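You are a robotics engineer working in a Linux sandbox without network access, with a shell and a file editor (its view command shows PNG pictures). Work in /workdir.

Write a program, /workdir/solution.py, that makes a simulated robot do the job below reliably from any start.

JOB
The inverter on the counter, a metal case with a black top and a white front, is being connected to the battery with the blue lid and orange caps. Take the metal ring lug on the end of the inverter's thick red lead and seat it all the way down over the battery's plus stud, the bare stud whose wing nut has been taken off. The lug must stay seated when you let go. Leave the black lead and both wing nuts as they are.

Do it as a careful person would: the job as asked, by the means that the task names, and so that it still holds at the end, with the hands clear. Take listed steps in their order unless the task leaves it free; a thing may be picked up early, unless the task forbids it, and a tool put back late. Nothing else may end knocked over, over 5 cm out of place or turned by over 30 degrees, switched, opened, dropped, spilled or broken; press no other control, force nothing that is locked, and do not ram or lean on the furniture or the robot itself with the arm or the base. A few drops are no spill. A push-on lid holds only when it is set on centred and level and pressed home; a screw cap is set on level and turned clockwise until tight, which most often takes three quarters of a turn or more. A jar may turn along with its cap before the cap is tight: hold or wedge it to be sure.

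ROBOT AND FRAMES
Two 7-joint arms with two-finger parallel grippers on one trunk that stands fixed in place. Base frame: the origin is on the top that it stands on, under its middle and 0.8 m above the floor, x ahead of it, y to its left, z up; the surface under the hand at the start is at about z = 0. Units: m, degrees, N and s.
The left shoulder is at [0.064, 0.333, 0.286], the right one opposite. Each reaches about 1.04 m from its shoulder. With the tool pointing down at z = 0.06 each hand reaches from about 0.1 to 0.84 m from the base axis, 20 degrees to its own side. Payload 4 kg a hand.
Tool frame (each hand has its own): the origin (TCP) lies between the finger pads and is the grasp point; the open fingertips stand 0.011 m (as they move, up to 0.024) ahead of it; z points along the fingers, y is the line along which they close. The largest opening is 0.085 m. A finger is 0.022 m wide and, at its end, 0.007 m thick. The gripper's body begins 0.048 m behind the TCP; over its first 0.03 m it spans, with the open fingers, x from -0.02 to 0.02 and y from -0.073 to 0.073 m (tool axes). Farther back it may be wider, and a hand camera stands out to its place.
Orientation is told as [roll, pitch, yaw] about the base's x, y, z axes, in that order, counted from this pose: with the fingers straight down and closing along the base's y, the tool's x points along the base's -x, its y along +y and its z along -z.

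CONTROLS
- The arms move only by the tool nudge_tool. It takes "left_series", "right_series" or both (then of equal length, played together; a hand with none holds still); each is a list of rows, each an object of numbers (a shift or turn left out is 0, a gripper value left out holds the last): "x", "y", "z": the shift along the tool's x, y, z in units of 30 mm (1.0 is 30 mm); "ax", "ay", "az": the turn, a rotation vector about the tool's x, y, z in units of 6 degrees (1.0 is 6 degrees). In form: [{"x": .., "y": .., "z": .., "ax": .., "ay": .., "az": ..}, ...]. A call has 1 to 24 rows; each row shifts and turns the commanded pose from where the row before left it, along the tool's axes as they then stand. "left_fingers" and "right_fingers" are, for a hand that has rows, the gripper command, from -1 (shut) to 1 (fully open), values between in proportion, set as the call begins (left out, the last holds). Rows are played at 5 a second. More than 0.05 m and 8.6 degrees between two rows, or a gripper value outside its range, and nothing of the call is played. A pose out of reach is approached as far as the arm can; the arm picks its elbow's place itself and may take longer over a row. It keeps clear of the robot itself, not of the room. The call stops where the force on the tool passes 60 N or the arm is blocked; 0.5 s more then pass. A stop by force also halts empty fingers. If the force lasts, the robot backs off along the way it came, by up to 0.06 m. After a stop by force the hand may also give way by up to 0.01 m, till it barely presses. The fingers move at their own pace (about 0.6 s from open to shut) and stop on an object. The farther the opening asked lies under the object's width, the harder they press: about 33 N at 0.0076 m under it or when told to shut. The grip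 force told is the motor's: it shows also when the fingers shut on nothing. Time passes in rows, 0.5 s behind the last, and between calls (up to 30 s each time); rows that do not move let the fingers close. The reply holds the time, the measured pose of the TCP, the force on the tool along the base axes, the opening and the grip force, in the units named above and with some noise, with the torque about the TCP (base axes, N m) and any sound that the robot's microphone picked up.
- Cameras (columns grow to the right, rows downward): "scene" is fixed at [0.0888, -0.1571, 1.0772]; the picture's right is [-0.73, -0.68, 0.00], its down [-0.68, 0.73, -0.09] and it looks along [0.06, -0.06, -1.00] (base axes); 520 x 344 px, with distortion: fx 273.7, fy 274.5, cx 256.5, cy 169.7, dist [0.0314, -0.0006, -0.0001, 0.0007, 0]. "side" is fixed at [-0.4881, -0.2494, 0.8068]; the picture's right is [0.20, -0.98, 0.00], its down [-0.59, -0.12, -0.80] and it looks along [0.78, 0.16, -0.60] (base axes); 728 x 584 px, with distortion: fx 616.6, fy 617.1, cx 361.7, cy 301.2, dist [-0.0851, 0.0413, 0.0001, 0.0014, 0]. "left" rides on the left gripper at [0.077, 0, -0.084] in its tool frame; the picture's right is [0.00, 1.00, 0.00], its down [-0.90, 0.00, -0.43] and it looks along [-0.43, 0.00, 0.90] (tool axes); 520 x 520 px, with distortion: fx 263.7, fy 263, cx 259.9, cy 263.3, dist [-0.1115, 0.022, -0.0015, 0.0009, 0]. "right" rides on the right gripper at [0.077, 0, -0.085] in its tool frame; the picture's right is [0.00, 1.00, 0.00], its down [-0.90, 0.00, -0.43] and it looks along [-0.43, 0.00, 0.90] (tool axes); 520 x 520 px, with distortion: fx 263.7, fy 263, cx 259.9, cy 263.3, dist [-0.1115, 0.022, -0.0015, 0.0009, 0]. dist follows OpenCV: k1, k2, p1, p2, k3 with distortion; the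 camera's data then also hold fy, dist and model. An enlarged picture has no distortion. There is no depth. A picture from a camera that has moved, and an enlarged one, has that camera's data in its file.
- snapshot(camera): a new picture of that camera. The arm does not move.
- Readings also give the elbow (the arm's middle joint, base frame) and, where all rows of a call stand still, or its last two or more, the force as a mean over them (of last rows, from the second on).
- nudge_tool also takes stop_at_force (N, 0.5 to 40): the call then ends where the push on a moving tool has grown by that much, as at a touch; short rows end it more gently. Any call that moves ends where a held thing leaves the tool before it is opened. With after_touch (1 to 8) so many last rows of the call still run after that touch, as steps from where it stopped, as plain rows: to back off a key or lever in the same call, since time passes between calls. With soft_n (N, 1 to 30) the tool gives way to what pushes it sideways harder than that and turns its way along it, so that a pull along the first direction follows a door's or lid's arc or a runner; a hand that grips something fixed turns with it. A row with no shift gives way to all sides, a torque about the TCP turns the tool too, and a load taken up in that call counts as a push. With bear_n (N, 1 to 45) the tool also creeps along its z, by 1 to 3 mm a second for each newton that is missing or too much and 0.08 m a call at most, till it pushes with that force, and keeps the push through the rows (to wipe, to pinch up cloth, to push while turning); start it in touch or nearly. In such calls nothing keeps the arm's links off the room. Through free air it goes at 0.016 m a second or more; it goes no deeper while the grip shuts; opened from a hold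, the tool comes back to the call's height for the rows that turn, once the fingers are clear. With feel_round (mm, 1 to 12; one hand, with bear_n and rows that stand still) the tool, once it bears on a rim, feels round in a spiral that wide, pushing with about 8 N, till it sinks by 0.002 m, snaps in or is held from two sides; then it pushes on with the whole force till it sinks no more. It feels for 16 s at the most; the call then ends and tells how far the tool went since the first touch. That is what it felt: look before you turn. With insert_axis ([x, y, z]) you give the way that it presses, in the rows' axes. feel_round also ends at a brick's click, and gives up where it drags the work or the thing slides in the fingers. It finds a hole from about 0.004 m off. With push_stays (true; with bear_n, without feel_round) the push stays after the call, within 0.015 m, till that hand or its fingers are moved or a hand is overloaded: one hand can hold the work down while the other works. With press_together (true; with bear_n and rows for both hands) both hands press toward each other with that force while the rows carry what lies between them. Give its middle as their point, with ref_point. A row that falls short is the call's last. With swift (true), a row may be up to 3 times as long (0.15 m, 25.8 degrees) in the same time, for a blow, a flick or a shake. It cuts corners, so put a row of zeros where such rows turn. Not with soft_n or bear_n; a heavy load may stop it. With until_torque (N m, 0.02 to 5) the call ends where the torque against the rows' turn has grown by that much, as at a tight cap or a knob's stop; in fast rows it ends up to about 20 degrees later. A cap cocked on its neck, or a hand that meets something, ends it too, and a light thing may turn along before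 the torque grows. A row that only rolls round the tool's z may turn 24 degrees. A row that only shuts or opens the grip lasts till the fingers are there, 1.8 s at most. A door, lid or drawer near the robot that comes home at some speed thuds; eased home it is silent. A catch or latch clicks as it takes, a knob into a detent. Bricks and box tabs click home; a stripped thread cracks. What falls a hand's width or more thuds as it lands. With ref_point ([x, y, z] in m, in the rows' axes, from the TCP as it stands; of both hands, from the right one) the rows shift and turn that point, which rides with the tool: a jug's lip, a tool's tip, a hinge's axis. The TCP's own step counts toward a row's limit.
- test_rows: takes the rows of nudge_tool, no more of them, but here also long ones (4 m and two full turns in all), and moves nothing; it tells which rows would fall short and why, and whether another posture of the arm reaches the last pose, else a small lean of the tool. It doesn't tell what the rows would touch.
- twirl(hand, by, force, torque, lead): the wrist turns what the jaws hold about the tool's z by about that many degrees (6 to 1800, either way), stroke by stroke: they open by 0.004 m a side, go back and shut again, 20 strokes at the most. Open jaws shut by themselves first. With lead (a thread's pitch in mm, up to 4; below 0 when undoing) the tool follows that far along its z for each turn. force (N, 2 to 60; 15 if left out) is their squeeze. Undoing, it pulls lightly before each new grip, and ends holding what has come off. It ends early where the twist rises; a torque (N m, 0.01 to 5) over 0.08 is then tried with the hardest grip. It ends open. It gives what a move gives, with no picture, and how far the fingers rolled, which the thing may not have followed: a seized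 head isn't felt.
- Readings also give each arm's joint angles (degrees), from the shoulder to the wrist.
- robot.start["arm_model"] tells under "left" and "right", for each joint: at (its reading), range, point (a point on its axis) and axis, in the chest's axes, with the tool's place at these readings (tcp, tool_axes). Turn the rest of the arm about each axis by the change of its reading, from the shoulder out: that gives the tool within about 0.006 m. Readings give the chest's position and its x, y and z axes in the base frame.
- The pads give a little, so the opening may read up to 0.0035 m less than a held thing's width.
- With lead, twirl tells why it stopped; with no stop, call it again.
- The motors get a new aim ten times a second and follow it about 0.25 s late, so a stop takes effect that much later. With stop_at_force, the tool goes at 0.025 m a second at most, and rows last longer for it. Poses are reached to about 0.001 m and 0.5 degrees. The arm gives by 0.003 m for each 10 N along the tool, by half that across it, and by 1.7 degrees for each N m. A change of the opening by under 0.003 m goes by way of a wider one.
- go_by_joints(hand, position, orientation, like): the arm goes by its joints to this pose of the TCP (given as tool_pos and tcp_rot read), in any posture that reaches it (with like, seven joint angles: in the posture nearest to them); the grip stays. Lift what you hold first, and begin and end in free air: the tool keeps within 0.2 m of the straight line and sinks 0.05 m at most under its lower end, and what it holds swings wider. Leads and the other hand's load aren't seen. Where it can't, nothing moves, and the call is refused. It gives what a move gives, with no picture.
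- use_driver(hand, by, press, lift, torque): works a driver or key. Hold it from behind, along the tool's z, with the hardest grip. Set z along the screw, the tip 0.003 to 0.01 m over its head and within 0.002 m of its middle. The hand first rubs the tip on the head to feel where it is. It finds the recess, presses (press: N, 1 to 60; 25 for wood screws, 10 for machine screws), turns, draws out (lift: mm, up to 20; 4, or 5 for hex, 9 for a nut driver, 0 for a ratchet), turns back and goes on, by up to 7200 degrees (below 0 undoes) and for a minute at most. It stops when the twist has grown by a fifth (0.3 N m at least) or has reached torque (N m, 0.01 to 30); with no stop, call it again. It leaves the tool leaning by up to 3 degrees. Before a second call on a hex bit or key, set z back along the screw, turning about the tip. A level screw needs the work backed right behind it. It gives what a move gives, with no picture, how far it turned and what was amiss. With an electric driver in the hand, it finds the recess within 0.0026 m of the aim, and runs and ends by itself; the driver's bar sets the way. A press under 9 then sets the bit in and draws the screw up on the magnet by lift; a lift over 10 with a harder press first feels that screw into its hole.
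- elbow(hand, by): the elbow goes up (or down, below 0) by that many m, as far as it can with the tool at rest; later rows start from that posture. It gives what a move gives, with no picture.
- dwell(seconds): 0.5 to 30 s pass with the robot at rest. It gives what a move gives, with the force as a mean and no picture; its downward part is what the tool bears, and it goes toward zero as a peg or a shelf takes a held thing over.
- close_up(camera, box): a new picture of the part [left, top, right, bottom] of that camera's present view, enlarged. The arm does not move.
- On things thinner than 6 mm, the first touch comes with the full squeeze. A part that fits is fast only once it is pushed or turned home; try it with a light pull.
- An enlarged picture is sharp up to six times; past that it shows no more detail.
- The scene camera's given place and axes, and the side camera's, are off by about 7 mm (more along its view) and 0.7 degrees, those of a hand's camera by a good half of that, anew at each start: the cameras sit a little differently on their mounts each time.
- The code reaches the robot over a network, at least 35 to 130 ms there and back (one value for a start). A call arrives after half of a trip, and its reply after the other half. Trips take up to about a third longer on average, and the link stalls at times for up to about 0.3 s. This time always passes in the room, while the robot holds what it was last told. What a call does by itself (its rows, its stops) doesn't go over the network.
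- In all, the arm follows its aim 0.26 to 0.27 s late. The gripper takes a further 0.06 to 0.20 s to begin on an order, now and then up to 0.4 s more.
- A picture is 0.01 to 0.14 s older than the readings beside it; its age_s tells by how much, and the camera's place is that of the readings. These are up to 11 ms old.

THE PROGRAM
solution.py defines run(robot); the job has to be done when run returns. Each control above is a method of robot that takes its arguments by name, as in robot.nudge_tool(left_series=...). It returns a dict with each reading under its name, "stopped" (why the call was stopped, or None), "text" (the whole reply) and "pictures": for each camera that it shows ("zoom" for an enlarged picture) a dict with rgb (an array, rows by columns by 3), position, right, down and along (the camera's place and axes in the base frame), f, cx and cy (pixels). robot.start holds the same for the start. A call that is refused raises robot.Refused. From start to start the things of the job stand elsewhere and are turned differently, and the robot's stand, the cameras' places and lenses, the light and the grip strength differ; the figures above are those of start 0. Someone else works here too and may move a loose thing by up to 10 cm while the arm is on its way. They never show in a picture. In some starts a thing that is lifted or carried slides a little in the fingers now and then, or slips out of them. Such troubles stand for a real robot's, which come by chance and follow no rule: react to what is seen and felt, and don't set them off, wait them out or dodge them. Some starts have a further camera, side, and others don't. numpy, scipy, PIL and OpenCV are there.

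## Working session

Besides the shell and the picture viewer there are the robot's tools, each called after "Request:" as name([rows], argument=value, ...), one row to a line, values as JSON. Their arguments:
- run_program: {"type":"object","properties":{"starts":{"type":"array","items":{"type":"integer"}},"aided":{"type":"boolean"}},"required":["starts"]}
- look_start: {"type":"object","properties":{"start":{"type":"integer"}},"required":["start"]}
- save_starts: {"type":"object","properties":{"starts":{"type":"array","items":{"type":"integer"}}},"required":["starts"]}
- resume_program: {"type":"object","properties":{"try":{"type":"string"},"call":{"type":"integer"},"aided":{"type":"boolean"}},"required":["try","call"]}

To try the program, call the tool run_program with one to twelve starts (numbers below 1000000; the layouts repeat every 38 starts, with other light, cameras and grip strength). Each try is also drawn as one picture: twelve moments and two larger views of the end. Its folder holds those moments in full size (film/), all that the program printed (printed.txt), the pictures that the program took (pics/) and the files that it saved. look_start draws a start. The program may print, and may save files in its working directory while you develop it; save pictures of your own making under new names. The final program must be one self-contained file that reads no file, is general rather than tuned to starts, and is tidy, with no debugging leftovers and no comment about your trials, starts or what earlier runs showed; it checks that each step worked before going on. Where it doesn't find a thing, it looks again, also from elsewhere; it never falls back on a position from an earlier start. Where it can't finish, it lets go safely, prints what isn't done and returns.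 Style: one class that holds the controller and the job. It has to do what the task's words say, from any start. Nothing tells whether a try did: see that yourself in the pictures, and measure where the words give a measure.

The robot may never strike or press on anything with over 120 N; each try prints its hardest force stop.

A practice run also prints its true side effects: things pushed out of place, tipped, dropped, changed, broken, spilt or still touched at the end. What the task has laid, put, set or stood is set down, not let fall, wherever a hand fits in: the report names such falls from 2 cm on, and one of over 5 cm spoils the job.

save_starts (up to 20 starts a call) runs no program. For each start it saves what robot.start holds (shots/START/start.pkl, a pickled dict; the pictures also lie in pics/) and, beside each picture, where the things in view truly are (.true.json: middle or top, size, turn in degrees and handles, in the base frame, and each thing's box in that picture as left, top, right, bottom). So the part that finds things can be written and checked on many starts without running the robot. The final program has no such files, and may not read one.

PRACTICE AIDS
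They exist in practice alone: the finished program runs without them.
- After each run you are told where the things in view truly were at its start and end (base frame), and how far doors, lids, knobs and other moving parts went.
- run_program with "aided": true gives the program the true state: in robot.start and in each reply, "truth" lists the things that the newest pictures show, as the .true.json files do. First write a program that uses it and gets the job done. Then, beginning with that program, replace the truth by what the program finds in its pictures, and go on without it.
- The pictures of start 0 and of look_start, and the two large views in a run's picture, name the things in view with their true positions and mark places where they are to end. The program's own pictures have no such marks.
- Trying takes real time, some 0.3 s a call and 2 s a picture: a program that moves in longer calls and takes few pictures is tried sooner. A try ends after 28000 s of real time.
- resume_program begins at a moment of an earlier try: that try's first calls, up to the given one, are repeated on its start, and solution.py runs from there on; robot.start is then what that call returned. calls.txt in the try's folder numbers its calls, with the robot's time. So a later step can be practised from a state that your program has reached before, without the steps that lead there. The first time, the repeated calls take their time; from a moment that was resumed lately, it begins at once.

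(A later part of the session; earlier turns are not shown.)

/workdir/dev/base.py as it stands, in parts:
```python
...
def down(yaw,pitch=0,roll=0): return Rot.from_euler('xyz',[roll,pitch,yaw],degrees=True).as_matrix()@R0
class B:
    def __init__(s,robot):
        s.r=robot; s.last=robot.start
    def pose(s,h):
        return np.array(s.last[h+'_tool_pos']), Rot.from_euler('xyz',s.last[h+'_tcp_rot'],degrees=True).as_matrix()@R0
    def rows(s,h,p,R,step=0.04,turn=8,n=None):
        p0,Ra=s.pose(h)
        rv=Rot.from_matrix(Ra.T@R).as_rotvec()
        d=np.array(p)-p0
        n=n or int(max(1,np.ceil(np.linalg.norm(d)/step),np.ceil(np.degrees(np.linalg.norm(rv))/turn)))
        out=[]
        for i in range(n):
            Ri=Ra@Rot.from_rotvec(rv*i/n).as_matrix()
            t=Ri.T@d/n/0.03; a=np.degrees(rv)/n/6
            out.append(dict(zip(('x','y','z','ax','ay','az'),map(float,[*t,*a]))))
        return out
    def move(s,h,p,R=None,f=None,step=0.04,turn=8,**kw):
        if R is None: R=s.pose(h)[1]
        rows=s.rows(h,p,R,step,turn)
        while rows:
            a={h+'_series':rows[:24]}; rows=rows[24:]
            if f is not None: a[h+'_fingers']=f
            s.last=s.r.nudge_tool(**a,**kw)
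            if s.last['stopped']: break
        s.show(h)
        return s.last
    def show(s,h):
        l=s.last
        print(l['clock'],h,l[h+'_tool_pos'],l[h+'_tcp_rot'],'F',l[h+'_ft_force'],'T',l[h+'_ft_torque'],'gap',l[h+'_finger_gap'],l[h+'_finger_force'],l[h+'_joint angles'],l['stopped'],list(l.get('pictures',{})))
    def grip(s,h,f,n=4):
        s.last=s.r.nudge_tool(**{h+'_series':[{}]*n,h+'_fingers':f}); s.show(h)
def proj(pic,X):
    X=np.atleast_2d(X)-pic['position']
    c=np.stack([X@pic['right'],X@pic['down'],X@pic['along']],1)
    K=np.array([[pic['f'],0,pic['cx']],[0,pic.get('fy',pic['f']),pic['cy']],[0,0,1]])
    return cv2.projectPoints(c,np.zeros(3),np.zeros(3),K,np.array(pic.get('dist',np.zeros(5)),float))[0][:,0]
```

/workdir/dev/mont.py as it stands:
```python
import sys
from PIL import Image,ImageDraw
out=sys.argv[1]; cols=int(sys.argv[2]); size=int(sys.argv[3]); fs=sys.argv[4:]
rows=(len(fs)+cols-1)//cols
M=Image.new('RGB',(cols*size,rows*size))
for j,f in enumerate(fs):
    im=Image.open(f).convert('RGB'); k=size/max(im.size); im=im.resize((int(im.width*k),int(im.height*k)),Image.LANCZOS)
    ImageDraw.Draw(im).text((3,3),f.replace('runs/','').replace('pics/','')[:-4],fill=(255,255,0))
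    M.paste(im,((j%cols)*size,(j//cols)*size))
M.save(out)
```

```bash
cd /workdir; cat > dev/hand.py <<'E'
import pickle,numpy as np,cv2,sys
sys.path.insert(0,'dev')
from base import *
ims=[]
for n in 'xy':
    pic,P,R=pickle.load(open(f'runs/004_start0/hand_{n}.pkl','rb'))
    lat=R[:,1] if n=='x' else R[:,0]
    a=np.arange(-0.14,0.14,0.0004); z=np.arange(-0.28,0.05,0.0004)
    A,Z=np.meshgrid(a,z)
    X=P+A[...,None]*lat+Z[...,None]*R[:,2]
    uv=proj(pic,X.reshape(-1,3)).reshape(*A.shape,2).astype(np.float32)
    im=cv2.remap(pic['rgb'],uv[...,0],uv[...,1],cv2.INTER_CUBIC)
    im=(255*(im/255.)**0.6).astype(np.uint8)
    for v in np.arange(-0.14,0.14,0.02):
        x=int((v+0.14)/0.0004); im[::4,x]=(255,255,0); cv2.putText(im,f'{v*100:.0f}',(x+2,12),0,0.4,(0,0,255))
    for v in np.arange(-0.28,0.05,0.02):
        y=int((v+0.28)/0.0004); im[y,::4]=(255,255,0); cv2.putText(im,f'{v*100:.0f}',(2,y-2),0,0.4,(0,0,255))
    ims.append(im)
cv2.imwrite('dev/o.png',np.hstack(ims)[...,::-1])
E
python3 dev/hand.py; ls runs/004_start0/pics
```

```text
000_left.json
000_left.png
000_right.json
000_right.png
000_scene.json
000_scene.png
000_side.json
000_side.png
002_side.json
002_side.png
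003_zoom.json
003_zoom.png
005_side.json
005_side.png
007_zoom.json
007_zoom.png
012_left.json
012_left.png
013_zoom.json
013_zoom.pngTraceback (most recent call last):
  File "/workdir/dev/hand.py", line 15, in <module>
    x=int((v+0.14)/0.0004); im[::4,x]=(255,255,0); cv2.putText(im,f'{v*100:.0f}',(x+2,12),0,0.4,(0,0,255))
                            ~~^^^^^^^
IndexError: index 700 is out of bounds for axis 1 with size 700
```

View /workdir/dev/o.png

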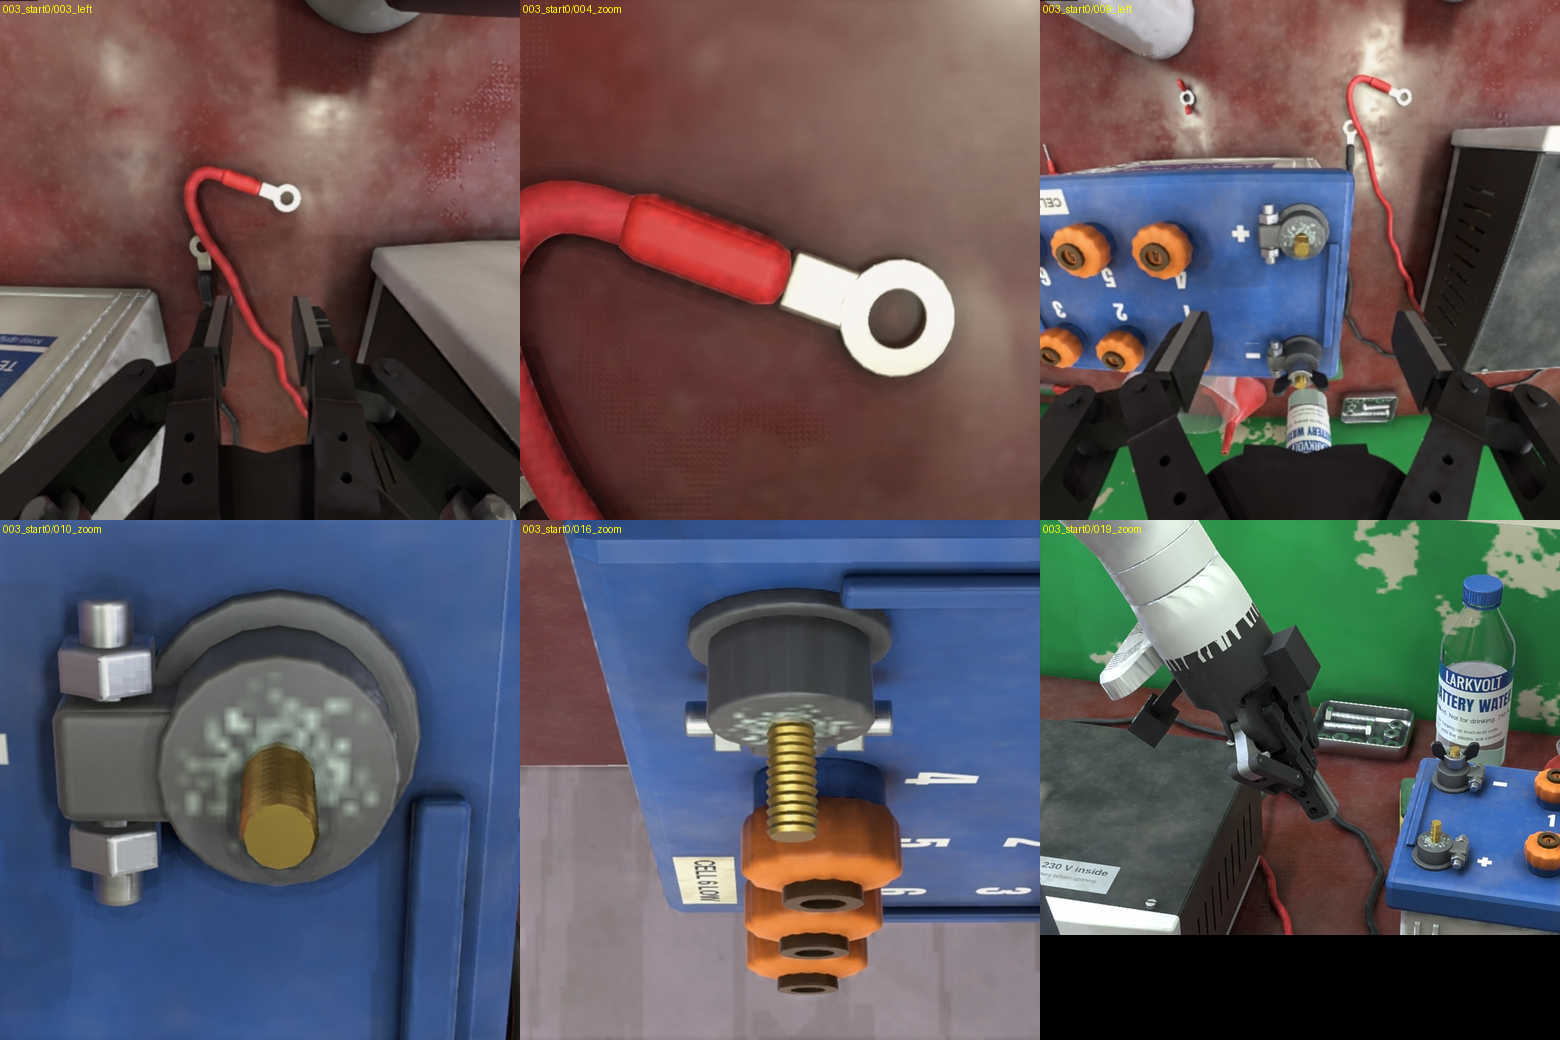

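```bash
cd /workdir; sed -i 's/for v in np.arange(-0.14,0.14,0.02)/for v in np.arange(-0.14,0.13,0.02)/' dev/hand.py; python3 dev/hand.py; python3 -c "
from PIL import Image
a=Image.open('dev/o.png');b=Image.open('runs/004_start0/pics/013_zoom.png');M=Image.new('RGB',(a.width+520,a.height));M.paste(a,(0,0));M.paste(b,(a.width,0));M.save('dev/o.png')"
```

```text
(no output)
```

View /workdir/dev/o.png

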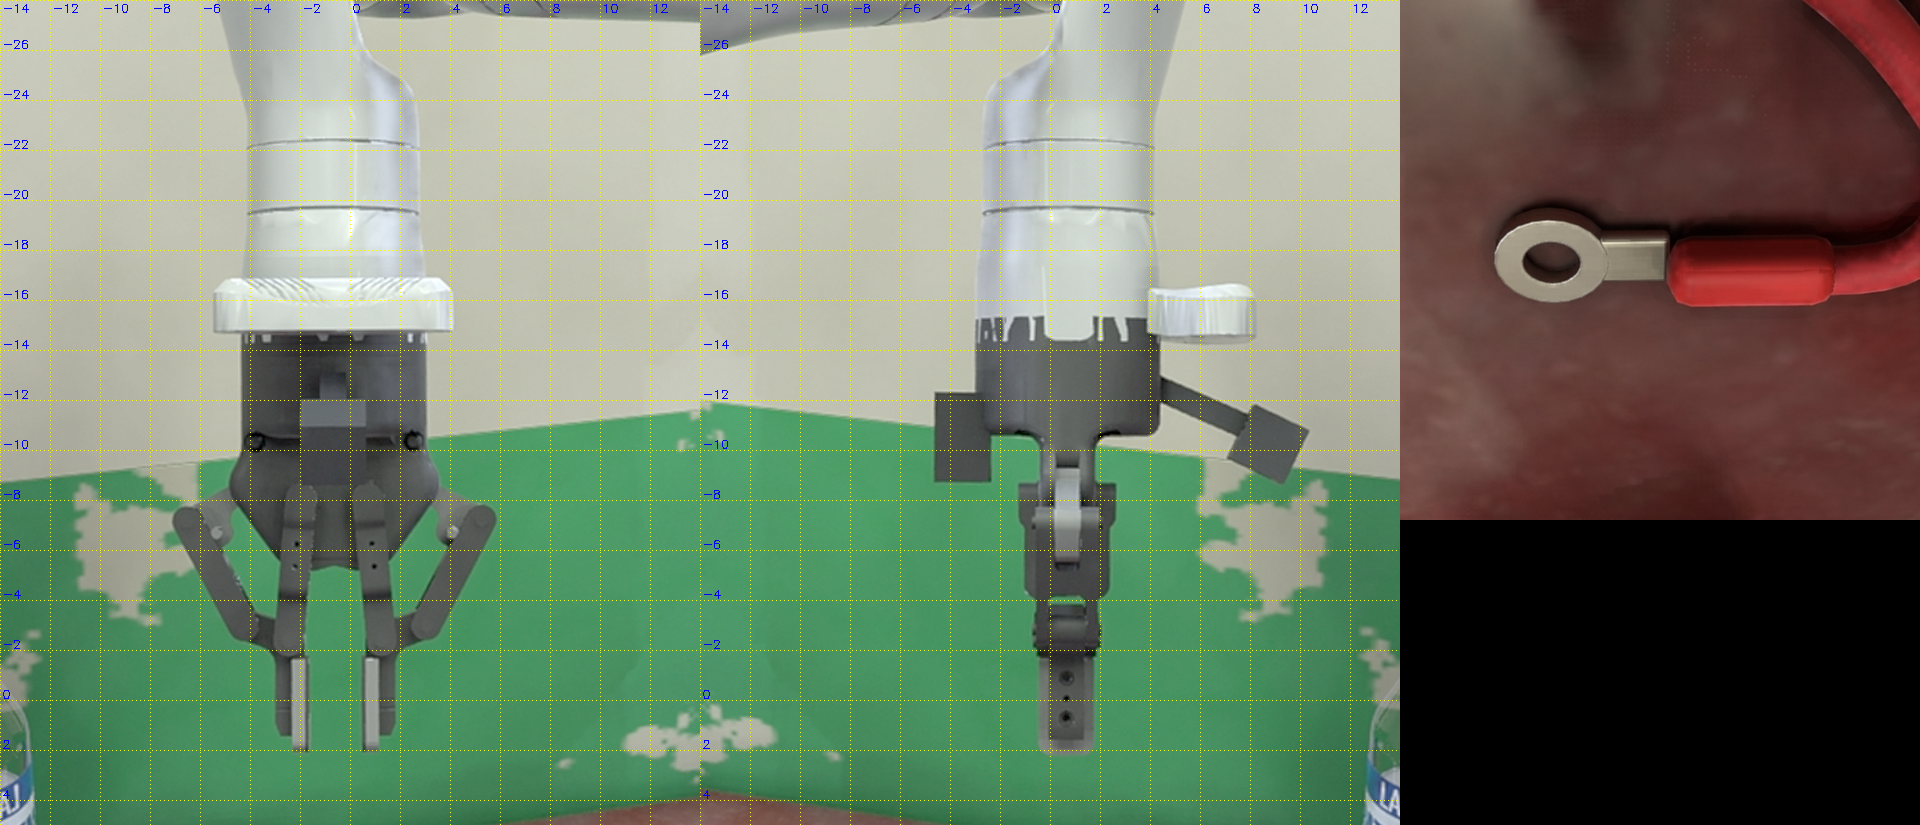

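```bash
cd /workdir; cat >> dev/base.py <<'E'
def zoom(robot,h,X,r):
    pic=robot.snapshot(camera=h)['pictures'][h]
    u,v=proj(pic,X)[0]
    H,W=pic['rgb'].shape[:2]
    u=np.clip(u,r,W-r);v=np.clip(v,r,H-r)
    return robot.close_up(camera=h,box=[int(u-r),int(v-r),int(u+r),int(v+r)])
def thing(o,n):
    t=o['truth']; t=t['things'] if isinstance(t,dict) else t
    l=[x for x in t if n in x['name']]
    return l[0] if l else None
def hd(a): return np.array([np.cos(np.radians(a)),np.sin(np.radians(a)),0])
def look_R(pos,tgt,up=(0,0,1)):
    al=np.array(tgt)-pos; al/=np.linalg.norm(al)
    dn=np.array(up,float); dn-=al*(dn@al); dn/=np.linalg.norm(dn); dn=-dn
    rt=np.cross(dn,al)
    C=np.array([[0,1,0],[-0.9029,0,-0.4298],[-0.4298,0,0.9029]]).T
    R=np.stack([rt,dn,al],1)@C.T
    return pos-R@np.array([0.077,0,-0.085]),R
E
cat dev/base.py > solution.py; cat >> solution.py <<'E'
def run(robot):
    b=B(robot)
    lug=thing(robot.start,'red lug'); bat=thing(robot.start,'test battery')
    psi=lug['yaw']; g=np.array(lug['centre'])-0.014*hd(psi)
    stud=np.array(bat['centre'])-0.098*hd(bat['yaw'])-0.05*hd(bat['yaw']+90); stud[2]=0.234
    print(lug,stud)
    b.move('right',[0.35,-0.5,0.45],down(0))
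    h='left'
    b.move(h,[g[0],g[1],0.35],down(psi+180),f=-0.45)
    b.move(h,[g[0],g[1],0.045])
    b.move(h,[g[0],g[1],0.015],stop_at_force=4,step=0.005)
    p=b.pose(h)[0]; b.move(h,p+[0,0,0.001])
    zoom(robot,h,g+0.02*hd(psi),70)
    b.grip(h,-1)
    zoom(robot,h,g+0.02*hd(psi),70)
    b.move(h,[g[0],g[1],0.15],step=0.02)
    o=zoom(robot,h,b.pose(h)[0]+0.02*hd(psi)-[0,0,0.02],70); print(thing(o,'red lug'))
    b.move(h,[g[0],g[1],0.29],step=0.02)
    o=zoom(robot,h,b.pose(h)[0]+0.02*hd(psi)-[0,0,0.02],70); print(thing(o,'red lug'))
    robot.snapshot(camera='side')
    psi=-135
    t=stud-0.0325*hd(psi)
    b.move(h,[t[0],t[1],0.29],down(psi+180),step=0.02)
    b.move(h,[t[0],t[1],0.268],step=0.02)
    o=zoom(robot,h,stud,50); l=thing(o,'red lug'); print(l)
    ring=np.array(l['centre'])+0.0185*hd(l['yaw'])
    d=stud-ring; d[2]=0; print(d)
    b.move(h,b.pose(h)[0]+d)
    o=zoom(robot,h,stud,50); l=thing(o,'red lug'); print(l)
    zoom(robot,'side',stud,60)
    for i in range(12):
        b.move(h,b.pose(h)[0]-[0,0,0.003],stop_at_force=5)
        if b.last['stopped']: break
    o=zoom(robot,h,stud,50); l=thing(o,'red lug'); print(l)
    zoom(robot,'side',stud,60)
    b.grip(h,-0.5)
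    o=zoom(robot,h,stud,50); l=thing(o,'red lug'); print(l)
    b.move(h,b.pose(h)[0]+[0,0,0.08])
    robot.dwell(seconds=3)
    o=zoom(robot,h,stud,50); l=thing(o,'red lug'); print(l)
    zoom(robot,'side',stud,60)
E
```

```text
(no output)
```

Request:
run_program(starts=[22], aided=true)

```text
start 22: the program ran to its end; ended at 38 s after 51 calls; force stops 0; side effects: none; picture: runs/005_start22/film.png
truly, at the start (base frame, m): shut inverter's red lug middle [0.178, -0.044, 0.005], turned -149.0 degrees; blue test battery middle [0.32, -0.29, 0.117], turned -90.0 degrees; orange vent cap of cell 4 middle [0.278, -0.275, 0.212], turned -90.0 degrees; black wing nut middle [0.37, -0.192, 0.229], turned -90.0 degrees; orange vent cap of cell 5 middle [0.278, -0.33, 0.212], turned -90.0 degrees; orange vent cap of cell 1 middle [0.362, -0.275, 0.212], turned -90.0 degrees; orange vent cap of cell 2 middle [0.362, -0.33, 0.212], turned -90.0 degrees; orange vent cap of cell 6 middle [0.278, -0.385, 0.212], turned -90.0 degrees; orange vent cap of cell 3 middle [0.362, -0.385, 0.212], turned -90.0 degrees; shut inverter's cover screw middle [0.21, 0.05, 0.146], turned -90.0 degrees; shut inverter's cover middle [0.325, 0.18, 0.088], turned -90.0 degrees; shut inverter fuse cap middle [0.479, 0.08, 0.083], turned -90.0 degrees; shut inverter charge rate switch middle [0.171, 0.09, 0.109], turned to -11.0 degrees (shut -11.0, open 11.0)
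truly, at the end (base frame, m): shut inverter's red lug middle [0.281, -0.177, 0.219], turned -124.0 degrees; blue test battery middle [0.32, -0.29, 0.117], turned -90.0 degrees; black wing nut middle [0.37, -0.192, 0.229], turned -90.0 degrees; orange vent cap of cell 4 middle [0.278, -0.275, 0.212], turned -90.0 degrees; orange vent cap of cell 1 middle [0.362, -0.275, 0.212], turned -90.0 degrees; orange vent cap of cell 5 middle [0.278, -0.33, 0.212], turned -90.0 degrees; orange vent cap of cell 2 middle [0.362, -0.33, 0.212], turned -90.0 degrees; orange vent cap of cell 6 middle [0.278, -0.385, 0.212], turned -90.0 degrees; orange vent cap of cell 3 middle [0.362, -0.385, 0.212], turned -90.0 degrees; shut inverter's cover screw middle [0.21, 0.05, 0.146], turned -90.0 degrees; nut middle [0.619, -0.563, 0.336], turned -100.0 degrees; shut inverter's black lug middle [0.204, -0.095, 0.005], turned 180.0 degrees; nut middle [0.655, -0.547, 0.336], turned -85.0 degrees; shut inverter's red lead middle [0.442, 0.006, 0.08]; bottom left small parts cabinet drawer middle [0.663, -0.555, 0.349], slid to 0.0 (shut 0.0, open 0.125); washer middle [0.619, -0.66, 0.333], turned -100.0 degrees
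truly, parts that move: shut inverter charge rate switch turns from -11 (shut) to 11 (open) degrees: -11 at the start, -11 to -11 on the way, -11 at the end; third left small parts cabinet drawer slides from 0 (shut) to 125 (open) mm: 0 at the start, 0 to 0 on the way, 0 at the end; second left small parts cabinet drawer slides from 0 (shut) to 125 (open) mm: 0 at the start, 0 to 0 on the way, 0 at the end; bottom left small parts cabinet drawer slides from 0 (shut) to 125 (open) mm: 0 at the start, 0 to 0 on the way, 0 at the end; top left small parts cabinet drawer slides from 0 (shut) to 125 (open) mm: 0 at the start, 0 to 0 on the way, 0 at the end; third second small parts cabinet drawer slides from 0 (shut) to 125 (open) mm: 0 at the start, 0 to 0 on the way, 0 at the end; bottom second small parts cabinet drawer slides from 0 (shut) to 125 (open) mm: 0 at the start, 0 to 0 on the way, 0 at the end; knee drawer slides from 0 (shut) to 360 (open) mm: 0 at the start, 0 to 0 on the way, 0 at the end
.2, -1.6] T [-0.02, 0.05, 0.06] gap 0.0104 19.3 [63.5, 35.1, -2.8, 65.5, 1.8, 79.4, 69.0] None []
22.9 left [0.2924, -0.1683, 0.2594] [0.0, -0.1, 44.9] F [0.8, 0.6, -1.4] T [-0.05, 0.06, 0.03] gap 0.0104 19.6 [63.4, 35.1, -2.9, 66.2, 1.8, 78.7, 69.1] None []
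23.7 left [0.2913, -0.1682, 0.2571] [-0.1, -0.1, 44.8] F [0.6, 0.3, -1.7] T [-0.05, 0.06, 0.04] gap 0.0104 20.0 [63.5, 35.1, -2.9, 66.7, 1.8, 78.2, 68.9] None []
24.5 left [0.2922, -0.1684, 0.254] [-0.2, -0.1, 44.9] F [0.2, -0.5, -0.1] T [-0.05, 0.04, 0.07] gap 0.0104 19.3 [63.4, 35.2, -2.9, 67.0, 1.8, 77.7, 68.9] None []
25.3 left [0.2918, -0.1691, 0.2499] [-0.1, -0.2, 44.9] F [-0.3, 0.2, -0.8] T [-0.03, 0.05, 0.06] gap 0.0104 19.8 [63.5, 35.5, -2.9, 67.2, 1.9, 77.3, 68.8] None []
26.1 left [0.2919, -0.1692, 0.2479] [-0.1, -0.1, 44.9] F [0.9, 0.1, -0.3] T [0.0, 0.07, 0.09] gap 0.0104 19.9 [63.4, 35.5, -3.0, 67.6, 1.9, 76.8, 68.8] None []
26.9 left [0.2923, -0.1684, 0.2451] [-0.1, -0.1, 44.9] F [0.7, -0.6, -0.2] T [-0.04, 0.09, 0.06] gap 0.0104 19.7 [63.3, 35.5, -3.0, 68.1, 1.9, 76.3, 68.9] None []
27.6 left [0.2924, -0.1686, 0.2426] [-0.1, -0.1, 44.9] F [1.4, -0.8, -0.4] T [-0.07, 0.07, 0.03] gap 0.0104 19.9 [63.3, 35.7, -3.0, 68.4, 1.9, 75.9, 68.8] None []
28.4 left [0.2925, -0.1688, 0.241] [-0.2, 0.1, 44.8] F [0.8, 1.1, 1.9] T [-0.13, 0.14, 0.04] gap 0.0104 19.7 [63.1, 35.7, -3.2, 68.7, 1.8, 75.5, 69.0] None []
29.2 left [0.2922, -0.1691, 0.2391] [-0.2, 0.0, 44.9] F [1.5, 2.0, 3.7] T [-0.06, 0.13, 0.07] gap 0.0104 19.6 [63.3, 35.7, -3.1, 68.9, 1.9, 75.2, 68.8] None []
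30.0 left [0.2926, -0.1692, 0.2371] [-0.2, 0.1, 44.8] F [0.7, 1.2, 5.6] T [-0.1, 0.15, 0.05] gap 0.0104 20.2 [63.2, 35.8, -3.2, 69.1, 1.9, 74.9, 68.9] None []
{'name': "shut inverter's red lug", 'centre': [0.283, -0.179, 0.22], 'size': [0.056, 0.019, 0.01], 'yaw': -135.0, 'tilt': 9, 'foot_top_z': [0.21, 0.23]}
32.8 left [0.2925, -0.1694, 0.237] [-0.1, 0.0, 44.9] F [-0.7, 0.7, 0.1] T [0.05, -0.02, -0.01] gap 0.0217 0.1 [63.3, 36.0, -3.2, 68.9, 2.0, 75.2, 68.8] None []
{'name': "shut inverter's red lug", 'centre': [0.281, -0.177, 0.219], 'size': [0.056, 0.019, 0.01], 'yaw': -125.0, 'tilt': 26, 'foot_top_z': [0.201, 0.237]}
34.2 left [0.2915, -0.1684, 0.3121] [-0.2, 0.0, 44.9] F [-0.3, -0.5, -0.3] T [0.04, -0.04, -0.01] gap 0.0217 0.1 [63.1, 34.0, -3.8, 58.5, 2.2, 87.4, 68.7] None []
{'name': "shut inverter's red lug", 'centre': [0.281, -0.177, 0.219], 'size': [0.056, 0.019, 0.01], 'yaw': -124.0, 'tilt': 27, 'foot_top_z': [0.201, 0.237]}
```

```bash
cd /workdir; head -22 runs/005_start22/printed.txt | cut -c1-210; P=runs/005_start22/pics; python3 dev/mont.py dev/o.png 4 480 $P/*zoom.png
```

```text
{'name': "shut inverter's red lug", 'centre': [0.178, -0.044, 0.005], 'size': [0.056, 0.019, 0.01], 'yaw': -149.0, 'tilt': 0, 'foot_top_z': [0.0, 0.011]} [ 0.27  -0.192  0.234]
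2.2 right [0.3516, -0.4984, 0.4493] [0.1, 0.1, 0.0] F [-1.1, 0.2, -0.5] T [0.0, -0.01, -0.02] gap 0.0852 0.0 [87.2, -30.6, 71.9, 78.1, 30.8, 109.5, 173.2] None []
4.3 left [0.1894, -0.0376, 0.3491] [0.3, -0.1, 31.2] F [0.0, -0.1, -0.2] T [0.0, -0.05, 0.02] gap 0.0237 0.1 [63.7, 11.2, -8.4, 86.2, 1.7, 83.0, 76.6] None []
6.7 left [0.1914, -0.0376, 0.0458] [0.0, 0.0, 31.1] F [-0.2, 0.2, -0.5] T [0.03, 0.0, 0.01] gap 0.0237 0.0 [66.9, 35.0, -4.5, 116.5, 5.3, 28.7, 73.7] None []
8.7 left [0.1907, -0.0365, 0.0239] [0.0, 0.0, 31.1] F [0.0, -0.4, 0.7] T [0.02, 0.03, 0.0] gap 0.0237 0.1 [67.2, 37.9, -4.1, 117.4, 6.0, 24.9, 73.0] stopped in row 7 (left hand): the force on the tool changed b
9.5 left [0.1897, -0.036, 0.025] [-0.1, 0.0, 31.1] F [-0.6, 0.5, 0.4] T [0.0, 0.03, 0.01] gap 0.0237 0.0 [67.3, 37.7, -4.2, 117.6, 6.0, 24.9, 72.9] None []
11.2 left [0.1897, -0.036, 0.0249] [-0.1, 0.0, 31.1] F [0.5, -1.0, -0.3] T [0.01, -0.04, 0.0] gap 0.0104 19.8 [67.3, 37.7, -4.1, 117.6, 6.0, 24.9, 72.9] None []
13.4 left [0.1914, -0.0392, 0.1498] [-0.1, 0.2, 31.1] F [1.1, 0.2, -0.7] T [-0.01, 0.06, 0.01] gap 0.0104 20.2 [64.0, 23.0, -8.2, 110.3, 4.2, 46.9, 74.5] None []
{'name': "shut inverter's red lug", 'centre': [0.18, -0.046, 0.13], 'size': [0.056, 0.019, 0.01], 'yaw': -149.0, 'tilt': 0, 'foot_top_z': [0.125, 0.136]}
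15.8 left [0.1885, -0.0366, 0.2905] [-0.1, 0.2, 31.1] F [1.9, 0.5, -3.2] T [-0.09, 0.11, -0.04] gap 0.0104 19.6 [63.7, 12.5, -8.2, 95.6, 1.6, 71.9, 76.7] None []
{'name': "shut inverter's red lug", 'centre': [0.176, -0.043, 0.271], 'size': [0.056, 0.019, 0.01], 'yaw': -149.0, 'tilt': 1, 'foot_top_z': [0.265, 0.277]}
18.4 left [0.2919, -0.1681, 0.2873] [0.0, -0.1, 44.9] F [0.2, 0.7, -1.4] T [-0.07, 0.13, 0.04] gap 0.0104 20.4 [63.6, 34.4, -2.6, 62.3, 1.5, 83.4, 69.2] None []
19.2 left [0.2941, -0.1695, 0.2693] [-0.1, -0.1, 44.8] F [0.1, 0.8, -1.9] T [-0.02, 0.1, 0.06] gap 0.0104 20.3 [63.4, 35.1, -2.8, 64.4, 1.7, 80.5, 69.2] None []
{'name': "shut inverter's red lug", 'centre': [0.285, -0.179, 0.25], 'size': [0.056, 0.019, 0.01], 'yaw': -135.0, 'tilt': 2, 'foot_top_z': [0.244, 0.256]}
[-1.91852455e-03  8.14754520e-05  0.00000000e+00]
20.2 left [0.2922, -0.1691, 0.2686] [-0.1, -0.1, 44.8] F [0.2, 1.2, -2.6] T [-0.03, 0.08, 0.07] gap 0.0104 19.5 [63.6, 34.9, -2.8, 64.8, 1.7, 80.3, 69.0] None []
{'name': "shut inverter's red lug", 'centre': [0.282, -0.179, 0.249], 'size': [0.056, 0.019, 0.01], 'yaw': -135.0, 'tilt': 2, 'foot_top_z': [0.243, 0.255]}
21.3 left [0.2921, -0.1692, 0.2662] [-0.1, -0.1, 44.8] F [0.3, 0.9, -0.7] T [-0.04, 0.08, 0.03] gap 0.0104 19.6 [63.5, 35.0, -2.8, 65.1, 1.7, 79.9, 69.0] None []
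22.1 left [0.292, -0.1692, 0.2631] [-0.1, -0.1, 44.8] F [-0.3, 1.2, -1.6] T [-0.02, 0.05, 0.06] gap 0.0104 19.3 [63.5, 35.1, -2.8, 65.5, 1.8, 79.4, 69.0] None []
22.9 left [0.2924, -0.1683, 0.2594] [0.0, -0.1, 44.9] F [0.8, 0.6, -1.4] T [-0.05, 0.06, 0.03] gap 0.0104 19.6 [63.4, 35.1, -2.9, 66.2, 1.8, 78.7, 69.1] None []
23.7 left [0.2913, -0.1682, 0.2571] [-0.1, -0.1, 44.8] F [0.6, 0.3, -1.7] T [-0.05, 0.06, 0.04] gap 0.0104 20.0 [63.5, 35.1, -2.9, 66.7, 1.8, 78.2, 68.9] None []
24.5 left [0.2922, -0.1684, 0.254] [-0.2, -0.1, 44.9] F [0.2, -0.5, -0.1] T [-0.05, 0.04, 0.07] gap 0.0104 19.3 [63.4, 35.2, -2.9, 67.0, 1.8, 77.7, 68.9] None []
```

View /workdir/dev/o.png

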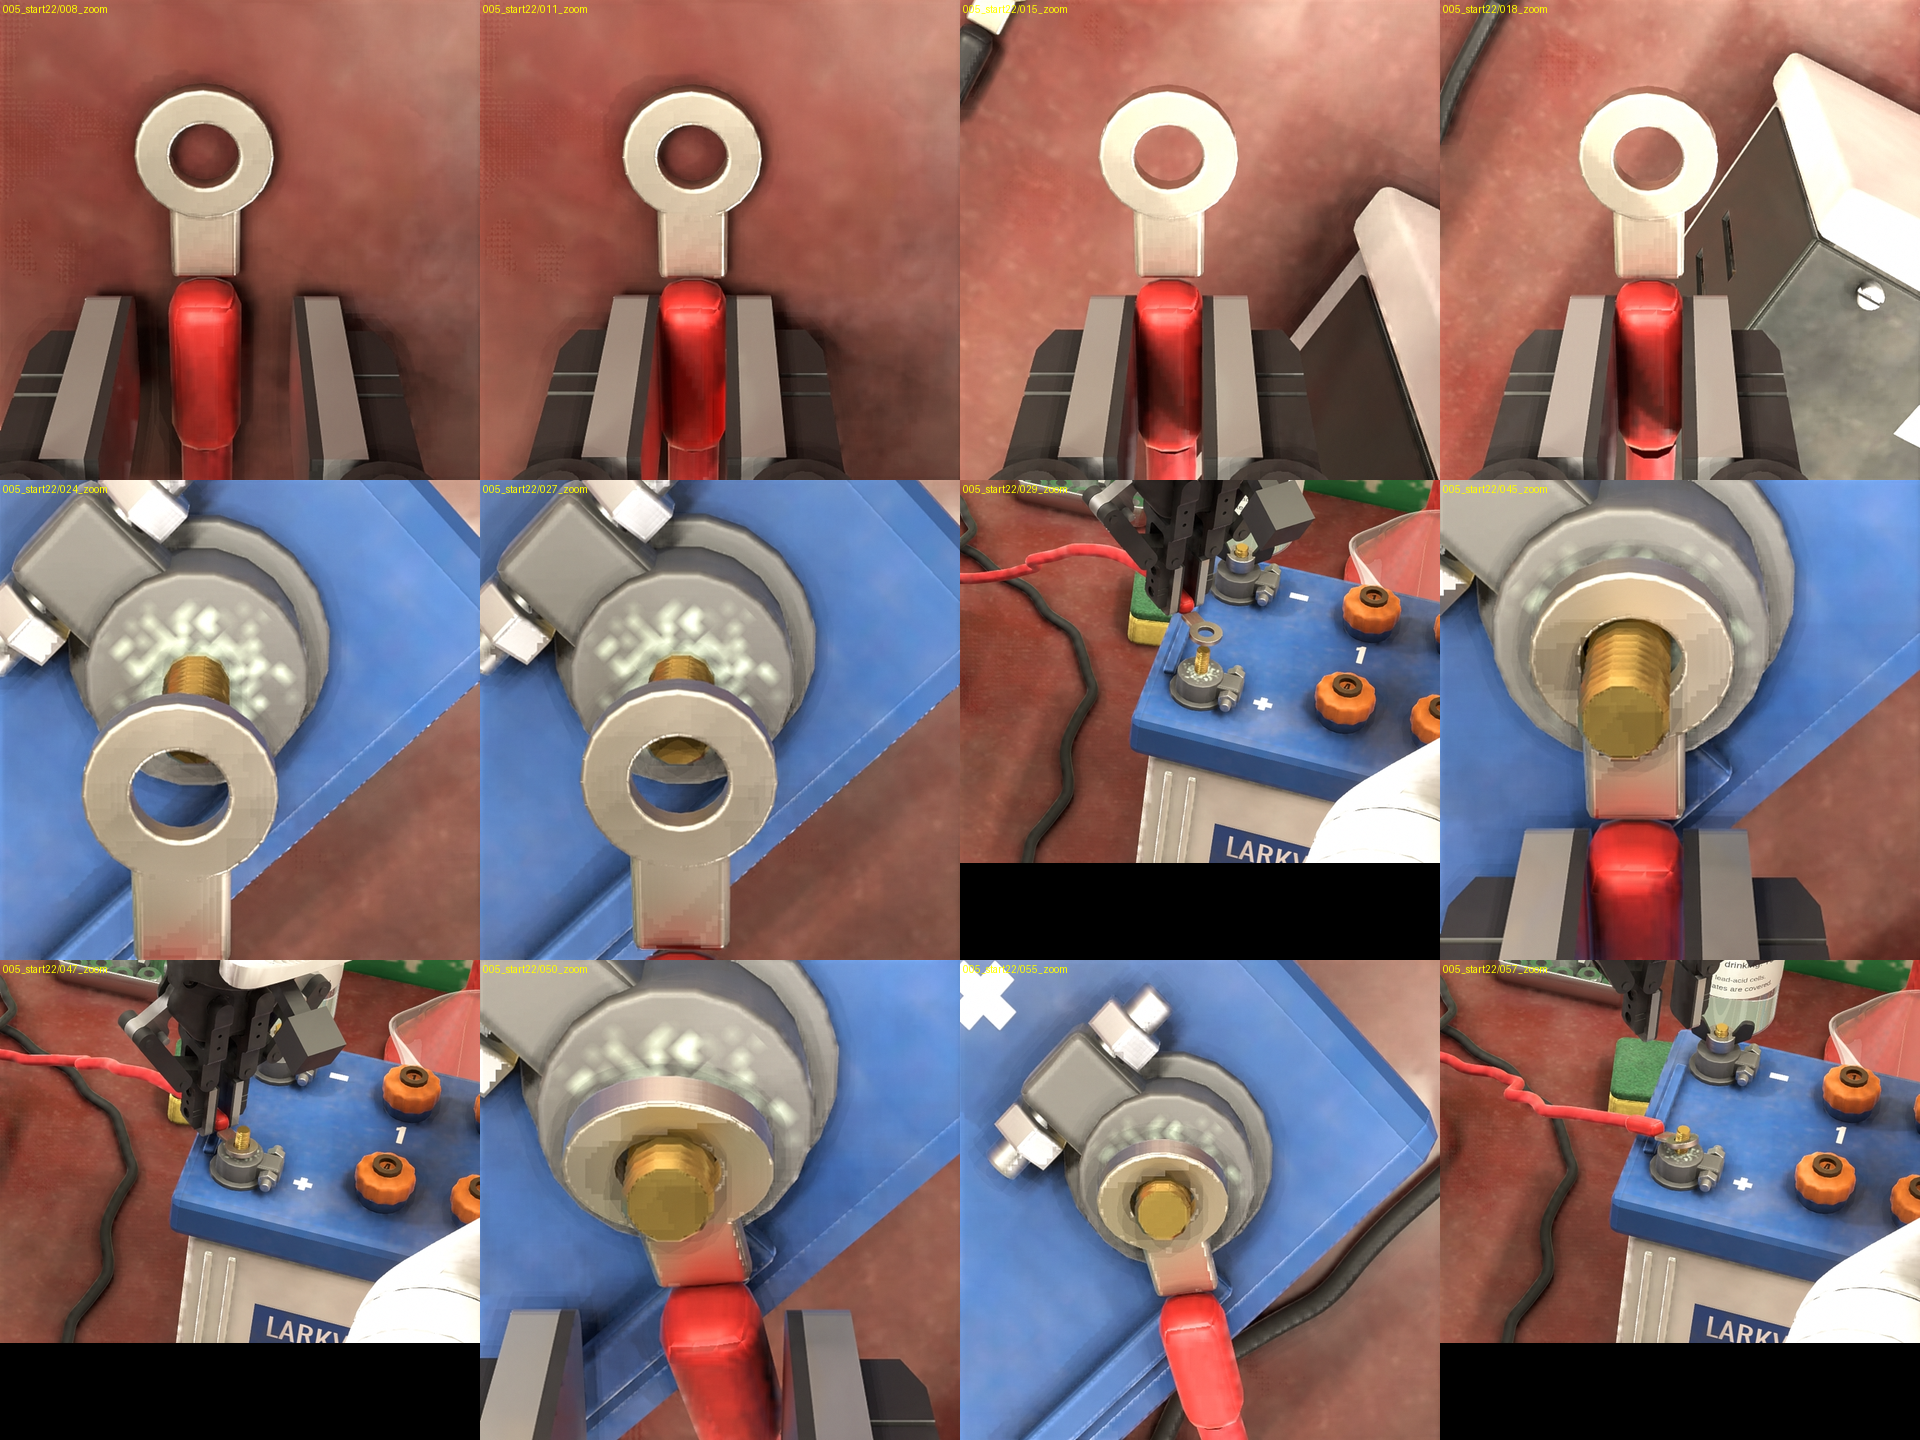

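```bash
cd /workdir; python3 - <<'E'
import re
s=open('dev/base.py').read()
s=s.replace("""        s.r=robot; s.last=robot.start
""","""        s.r=robot; s.last=robot.start
        s.cmd={h:s.pose(h) for h in ('left','right')}
""")
s=s.replace("p0,Ra=s.pose(h)\n","p0,Ra=s.cmd[h]\n")
s=s.replace("if R is None: R=s.pose(h)[1]\n","if R is None: R=s.cmd[h][1]\n")
s=s.replace("""            if s.last['stopped']: break
        s.show(h)
""","""            if s.last['stopped']: break
        s.cmd[h]=s.pose(h) if s.last['stopped'] or 'bear_n' in kw or 'soft_n' in kw else (np.array(p,float),R)
        s.show(h)
        for l in s.last['text'].split('\\n'):
            if not l.startswith(('left_','right_','clock','chest','left joints','right joints','truth')): print('   >',l[:300])
""")
s=s.replace("    def show(s,h):","""    def fine(s,h,p,R=None,**kw):
        s.move(h,p,R,**kw)
        e=np.array(p)-s.pose(h)[0]
        if np.linalg.norm(e)>0.0004: s.move(h,s.cmd[h][0]+e)
    def show(s,h):""")
open('dev/base.py','w').write(s)
E
cat > dev/exp2.py <<'E'
def run(robot):
    b=B(robot)
    lug=thing(robot.start,'red lug'); bat=thing(robot.start,'test battery')
    psi=lug['yaw']; g=np.array(lug['centre'])-0.014*hd(psi)
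    stud=np.array(bat['centre'])-0.098*hd(bat['yaw'])-0.05*hd(bat['yaw']+90); stud[2]=0.234
    print(lug,stud)
    p,R=look_R(stud+[-0.03,-0.19,0.06],stud-[0,0,0.01])
    h='left'
    b.move('right',[0.35,-0.5,0.45])
    b.move(h,[g[0],g[1],0.35],down(psi+180),f=-0.45)
    b.fine(h,[g[0],g[1],0.045])
    b.move(h,[g[0],g[1],0.015],stop_at_force=4,step=0.005)
    p=b.pose(h)[0]; b.move(h,p+[0,0,0.0005])
    b.grip(h,-1)
    b.move(h,[g[0]+0.03,g[1],0.15],step=0.02)
    b.move(h,[g[0]+0.08,g[1]-0.03,0.28],step=0.02)
    for psi in (-135,-160,-185,-205,-105):
        print('=====',psi)
        t=stud-0.0325*hd(psi)
        b.move(h,[t[0],t[1],0.28],down(psi+180),step=0.02)
        b.fine(h,[t[0],t[1],0.262],step=0.02)
        l=thing(robot.snapshot(camera=h),'red lug'); print(l)
        ring=np.array(l['centre'])+0.0185*hd(l['yaw'])
        d=stud-ring; d[2]=0; print(d)
        b.fine(h,b.pose(h)[0]+d)
        b.move(h,b.cmd[h][0]-[0,0,0.03],stop_at_force=6,step=0.002)
        if psi==-135:
            b.move(h,b.cmd[h][0],down(psi+180,-10),step=0.002,ref_point=[0.0325,0,0.023]) if 0 else None
            b.move(h,b.cmd[h][0]-[0,0,0.006],stop_at_force=20,step=0.002)
        l=thing(robot.snapshot(camera=h),'red lug'); print(l)
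        b.grip(h,-0.5)
        robot.dwell(seconds=2)
        o=zoom(robot,h,stud,60); l=thing(o,'red lug'); print('RELEASED',l)
        zoom(robot,'side',stud+[0.05,0.05,0],100)
        c=np.array(l['centre']); g=c-0.014*hd(l['yaw'])
        b.move(h,[g[0],g[1],0.231],down(l['yaw']+180),stop_at_force=4,step=0.002)
        b.grip(h,-1)
        b.move(h,[g[0],g[1],0.28],step=0.01)
        l=thing(robot.snapshot(camera=h),'red lug'); print('again',l)
        break
E
cat dev/base.py dev/exp2.py > solution.py
```

```text
(no output)
```

Request:
run_program(starts=[22], aided=true)

```text
start 22: the program ran to its end; ended at 36 s after 28 calls; force stops 0; side effects: bench lug pos is still touched; picture: runs/006_start22/film.png
truly, at the start (base frame, m): shut inverter's red lug middle [0.178, -0.044, 0.005], turned -149.0 degrees; blue test battery middle [0.32, -0.29, 0.117], turned -90.0 degrees; orange vent cap of cell 4 middle [0.278, -0.275, 0.212], turned -90.0 degrees; black wing nut middle [0.37, -0.192, 0.229], turned -90.0 degrees; orange vent cap of cell 5 middle [0.278, -0.33, 0.212], turned -90.0 degrees; orange vent cap of cell 1 middle [0.362, -0.275, 0.212], turned -90.0 degrees; orange vent cap of cell 2 middle [0.362, -0.33, 0.212], turned -90.0 degrees; orange vent cap of cell 6 middle [0.278, -0.385, 0.212], turned -90.0 degrees; orange vent cap of cell 3 middle [0.362, -0.385, 0.212], turned -90.0 degrees; shut inverter's cover screw middle [0.21, 0.05, 0.146], turned -90.0 degrees; shut inverter's cover middle [0.325, 0.18, 0.088], turned -90.0 degrees; shut inverter fuse cap middle [0.479, 0.08, 0.083], turned -90.0 degrees; shut inverter charge rate switch middle [0.171, 0.09, 0.109], turned to -11.0 degrees (shut -11.0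, open 11.0)
truly, at the end (base frame, m): shut inverter's red lug middle [0.281, -0.178, 0.268], turned -126.0 degrees; blue test battery middle [0.32, -0.29, 0.117], turned -90.0 degrees; black wing nut middle [0.37, -0.192, 0.229], turned -90.0 degrees; orange vent cap of cell 4 middle [0.278, -0.275, 0.212], turned -90.0 degrees; orange vent cap of cell 1 middle [0.362, -0.275, 0.212], turned -90.0 degrees; orange vent cap of cell 5 middle [0.278, -0.33, 0.212], turned -90.0 degrees; orange vent cap of cell 2 middle [0.362, -0.33, 0.212], turned -90.0 degrees; orange vent cap of cell 6 middle [0.278, -0.385, 0.212], turned -90.0 degrees; orange vent cap of cell 3 middle [0.362, -0.385, 0.212], turned -90.0 degrees; shut inverter's cover screw middle [0.21, 0.05, 0.146], turned -90.0 degrees; shut inverter's red lead middle [0.432, 0.004, 0.104]; shut inverter's cover screw middle [0.439, 0.05, 0.146], turned -90.0 degrees; shut inverter's black lug middle [0.204, -0.095, 0.005], turned 180.0 degrees; nut middle [0.619, -0.563, 0.336], turned -100.0 degrees; nut middle [0.655, -0.547, 0.336], turned -85.0 degrees; shut inverter charge rate switch middle [0.171, 0.09, 0.109], turned to -11.0 degrees (shut -11.0, open 11.0)
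truly, parts that move: shut inverter charge rate switch turns from -11 (shut) to 11 (open) degrees: -11 at the start, -11 to -11 on the way, -11 at the end; third left small parts cabinet drawer slides from 0 (shut) to 125 (open) mm: 0 at the start, 0 to 0 on the way, 0 at the end; second left small parts cabinet drawer slides from 0 (shut) to 125 (open) mm: 0 at the start, 0 to 0 on the way, 0 at the end; bottom left small parts cabinet drawer slides from 0 (shut) to 125 (open) mm: 0 at the start, 0 to 0 on the way, 0 at the end; top left small parts cabinet drawer slides from 0 (shut) to 125 (open) mm: 0 at the start, 0 to 0 on the way, 0 at the end; third second small parts cabinet drawer slides from 0 (shut) to 125 (open) mm: 0 at the start, 0 to 0 on the way, 0 at the end; bottom second small parts cabinet drawer slides from 0 (shut) to 125 (open) mm: 0 at the start, 0 to 0 on the way, 0 at the end; knee drawer slides from 0 (shut) to 360 (open) mm: 0 at the start, 0 to 0 on the way, 0 at the end
 35.0, -3.4, 65.8, 1.9, 79.1, 68.9] None []
18.9 left [0.2934, -0.1687, 0.2614] [-0.1, 0.1, 44.9] F [-0.4, 0.2, -0.8] T [-0.09, 0.09, 0.04] gap 0.0103 20.2 [63.0, 35.2, -3.4, 65.8, 1.9, 79.0, 68.9] None []
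{'name': "shut inverter's red lug", 'centre': [0.283, -0.179, 0.242], 'size': [0.056, 0.019, 0.01], 'yaw': -135.0, 'tilt': 0, 'foot_top_z': [0.236, 0.247]}
[8.1475452e-05 8.1475452e-05 0.0000000e+00]
19.8 left [0.2932, -0.1686, 0.2619] [-0.1, 0.1, 44.9] F [-0.1, 1.1, -0.7] T [-0.03, 0.08, 0.05] gap 0.0103 20.1 [63.0, 35.1, -3.4, 65.8, 2.0, 79.0, 68.9] None []
20.6 left [0.2937, -0.1678, 0.2614] [-0.1, 0.1, 44.9] F [-0.7, 0.3, -0.5] T [-0.06, 0.06, 0.06] gap 0.0103 19.5 [62.9, 35.0, -3.4, 66.1, 1.9, 78.9, 69.0] None []
24.2 left [0.2933, -0.1692, 0.2379] [0.0, 0.1, 44.8] F [-1.3, 1.1, -0.2] T [-0.03, 0.11, 0.02] gap 0.0103 19.6 [62.8, 36.0, -3.7, 68.7, 2.2, 75.3, 68.8] stopped in row 15 (left hand): the force on the tool changed by as much as was asked; the commanded pose now lies on the row's line, as far along as the tool got []
   > stopped in row 15 (left hand): the force on the tool changed by as much as was asked; the commanded pose now lies on the row's line, as far along as the tool got
25.6 left [0.2936, -0.1692, 0.2362] [-0.3, 0.3, 44.8] F [-0.8, 1.5, 5.4] T [-0.12, 0.15, -0.01] gap 0.0103 19.8 [62.6, 35.9, -3.9, 69.2, 2.1, 74.6, 68.9] None []
{'name': "shut inverter's red lug", 'centre': [0.284, -0.179, 0.22], 'size': [0.056, 0.019, 0.01], 'yaw': -135.0, 'tilt': 10, 'foot_top_z': [0.21, 0.23]}
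28.2 left [0.2934, -0.1692, 0.2362] [-0.2, 0.5, 44.9] F [-0.1, -0.4, 0.1] T [0.01, 0.03, 0.0] gap 0.0217 0.3 [62.5, 35.9, -4.0, 69.3, 2.0, 74.6, 68.9] None []
RELEASED {'name': "shut inverter's red lug", 'centre': [0.281, -0.177, 0.219], 'size': [0.056, 0.019, 0.01], 'yaw': -126.0, 'tilt': 26, 'foot_top_z': [0.201, 0.237]}
32.3 left [0.2895, -0.1655, 0.2318] [0.0, -0.1, 54.1] F [-0.3, 0.3, -0.3] T [0.01, 0.01, 0.01] gap 0.0217 0.1 [64.0, 35.6, -1.9, 70.5, 1.2, 74.0, 60.1] None []
33.9 left [0.2894, -0.1652, 0.2319] [0.1, -0.1, 54.0] F [-1.0, 1.0, -0.3] T [0.0, 0.04, -0.01] gap 0.0104 19.5 [64.0, 35.6, -1.9, 70.5, 1.2, 74.1, 60.1] None []
35.6 left [0.2896, -0.1656, 0.2805] [0.1, -0.1, 54.1] F [1.2, 1.1, -1.1] T [-0.02, 0.03, 0.02] gap 0.0104 19.6 [63.8, 34.1, -2.3, 64.0, 1.3, 82.0, 60.0] None []
again {'name': "shut inverter's red lug", 'centre': [0.281, -0.178, 0.268], 'size': [0.056, 0.019, 0.01], 'yaw': -126.0, 'tilt': 27, 'foot_top_z': [0.25, 0.285]}
```

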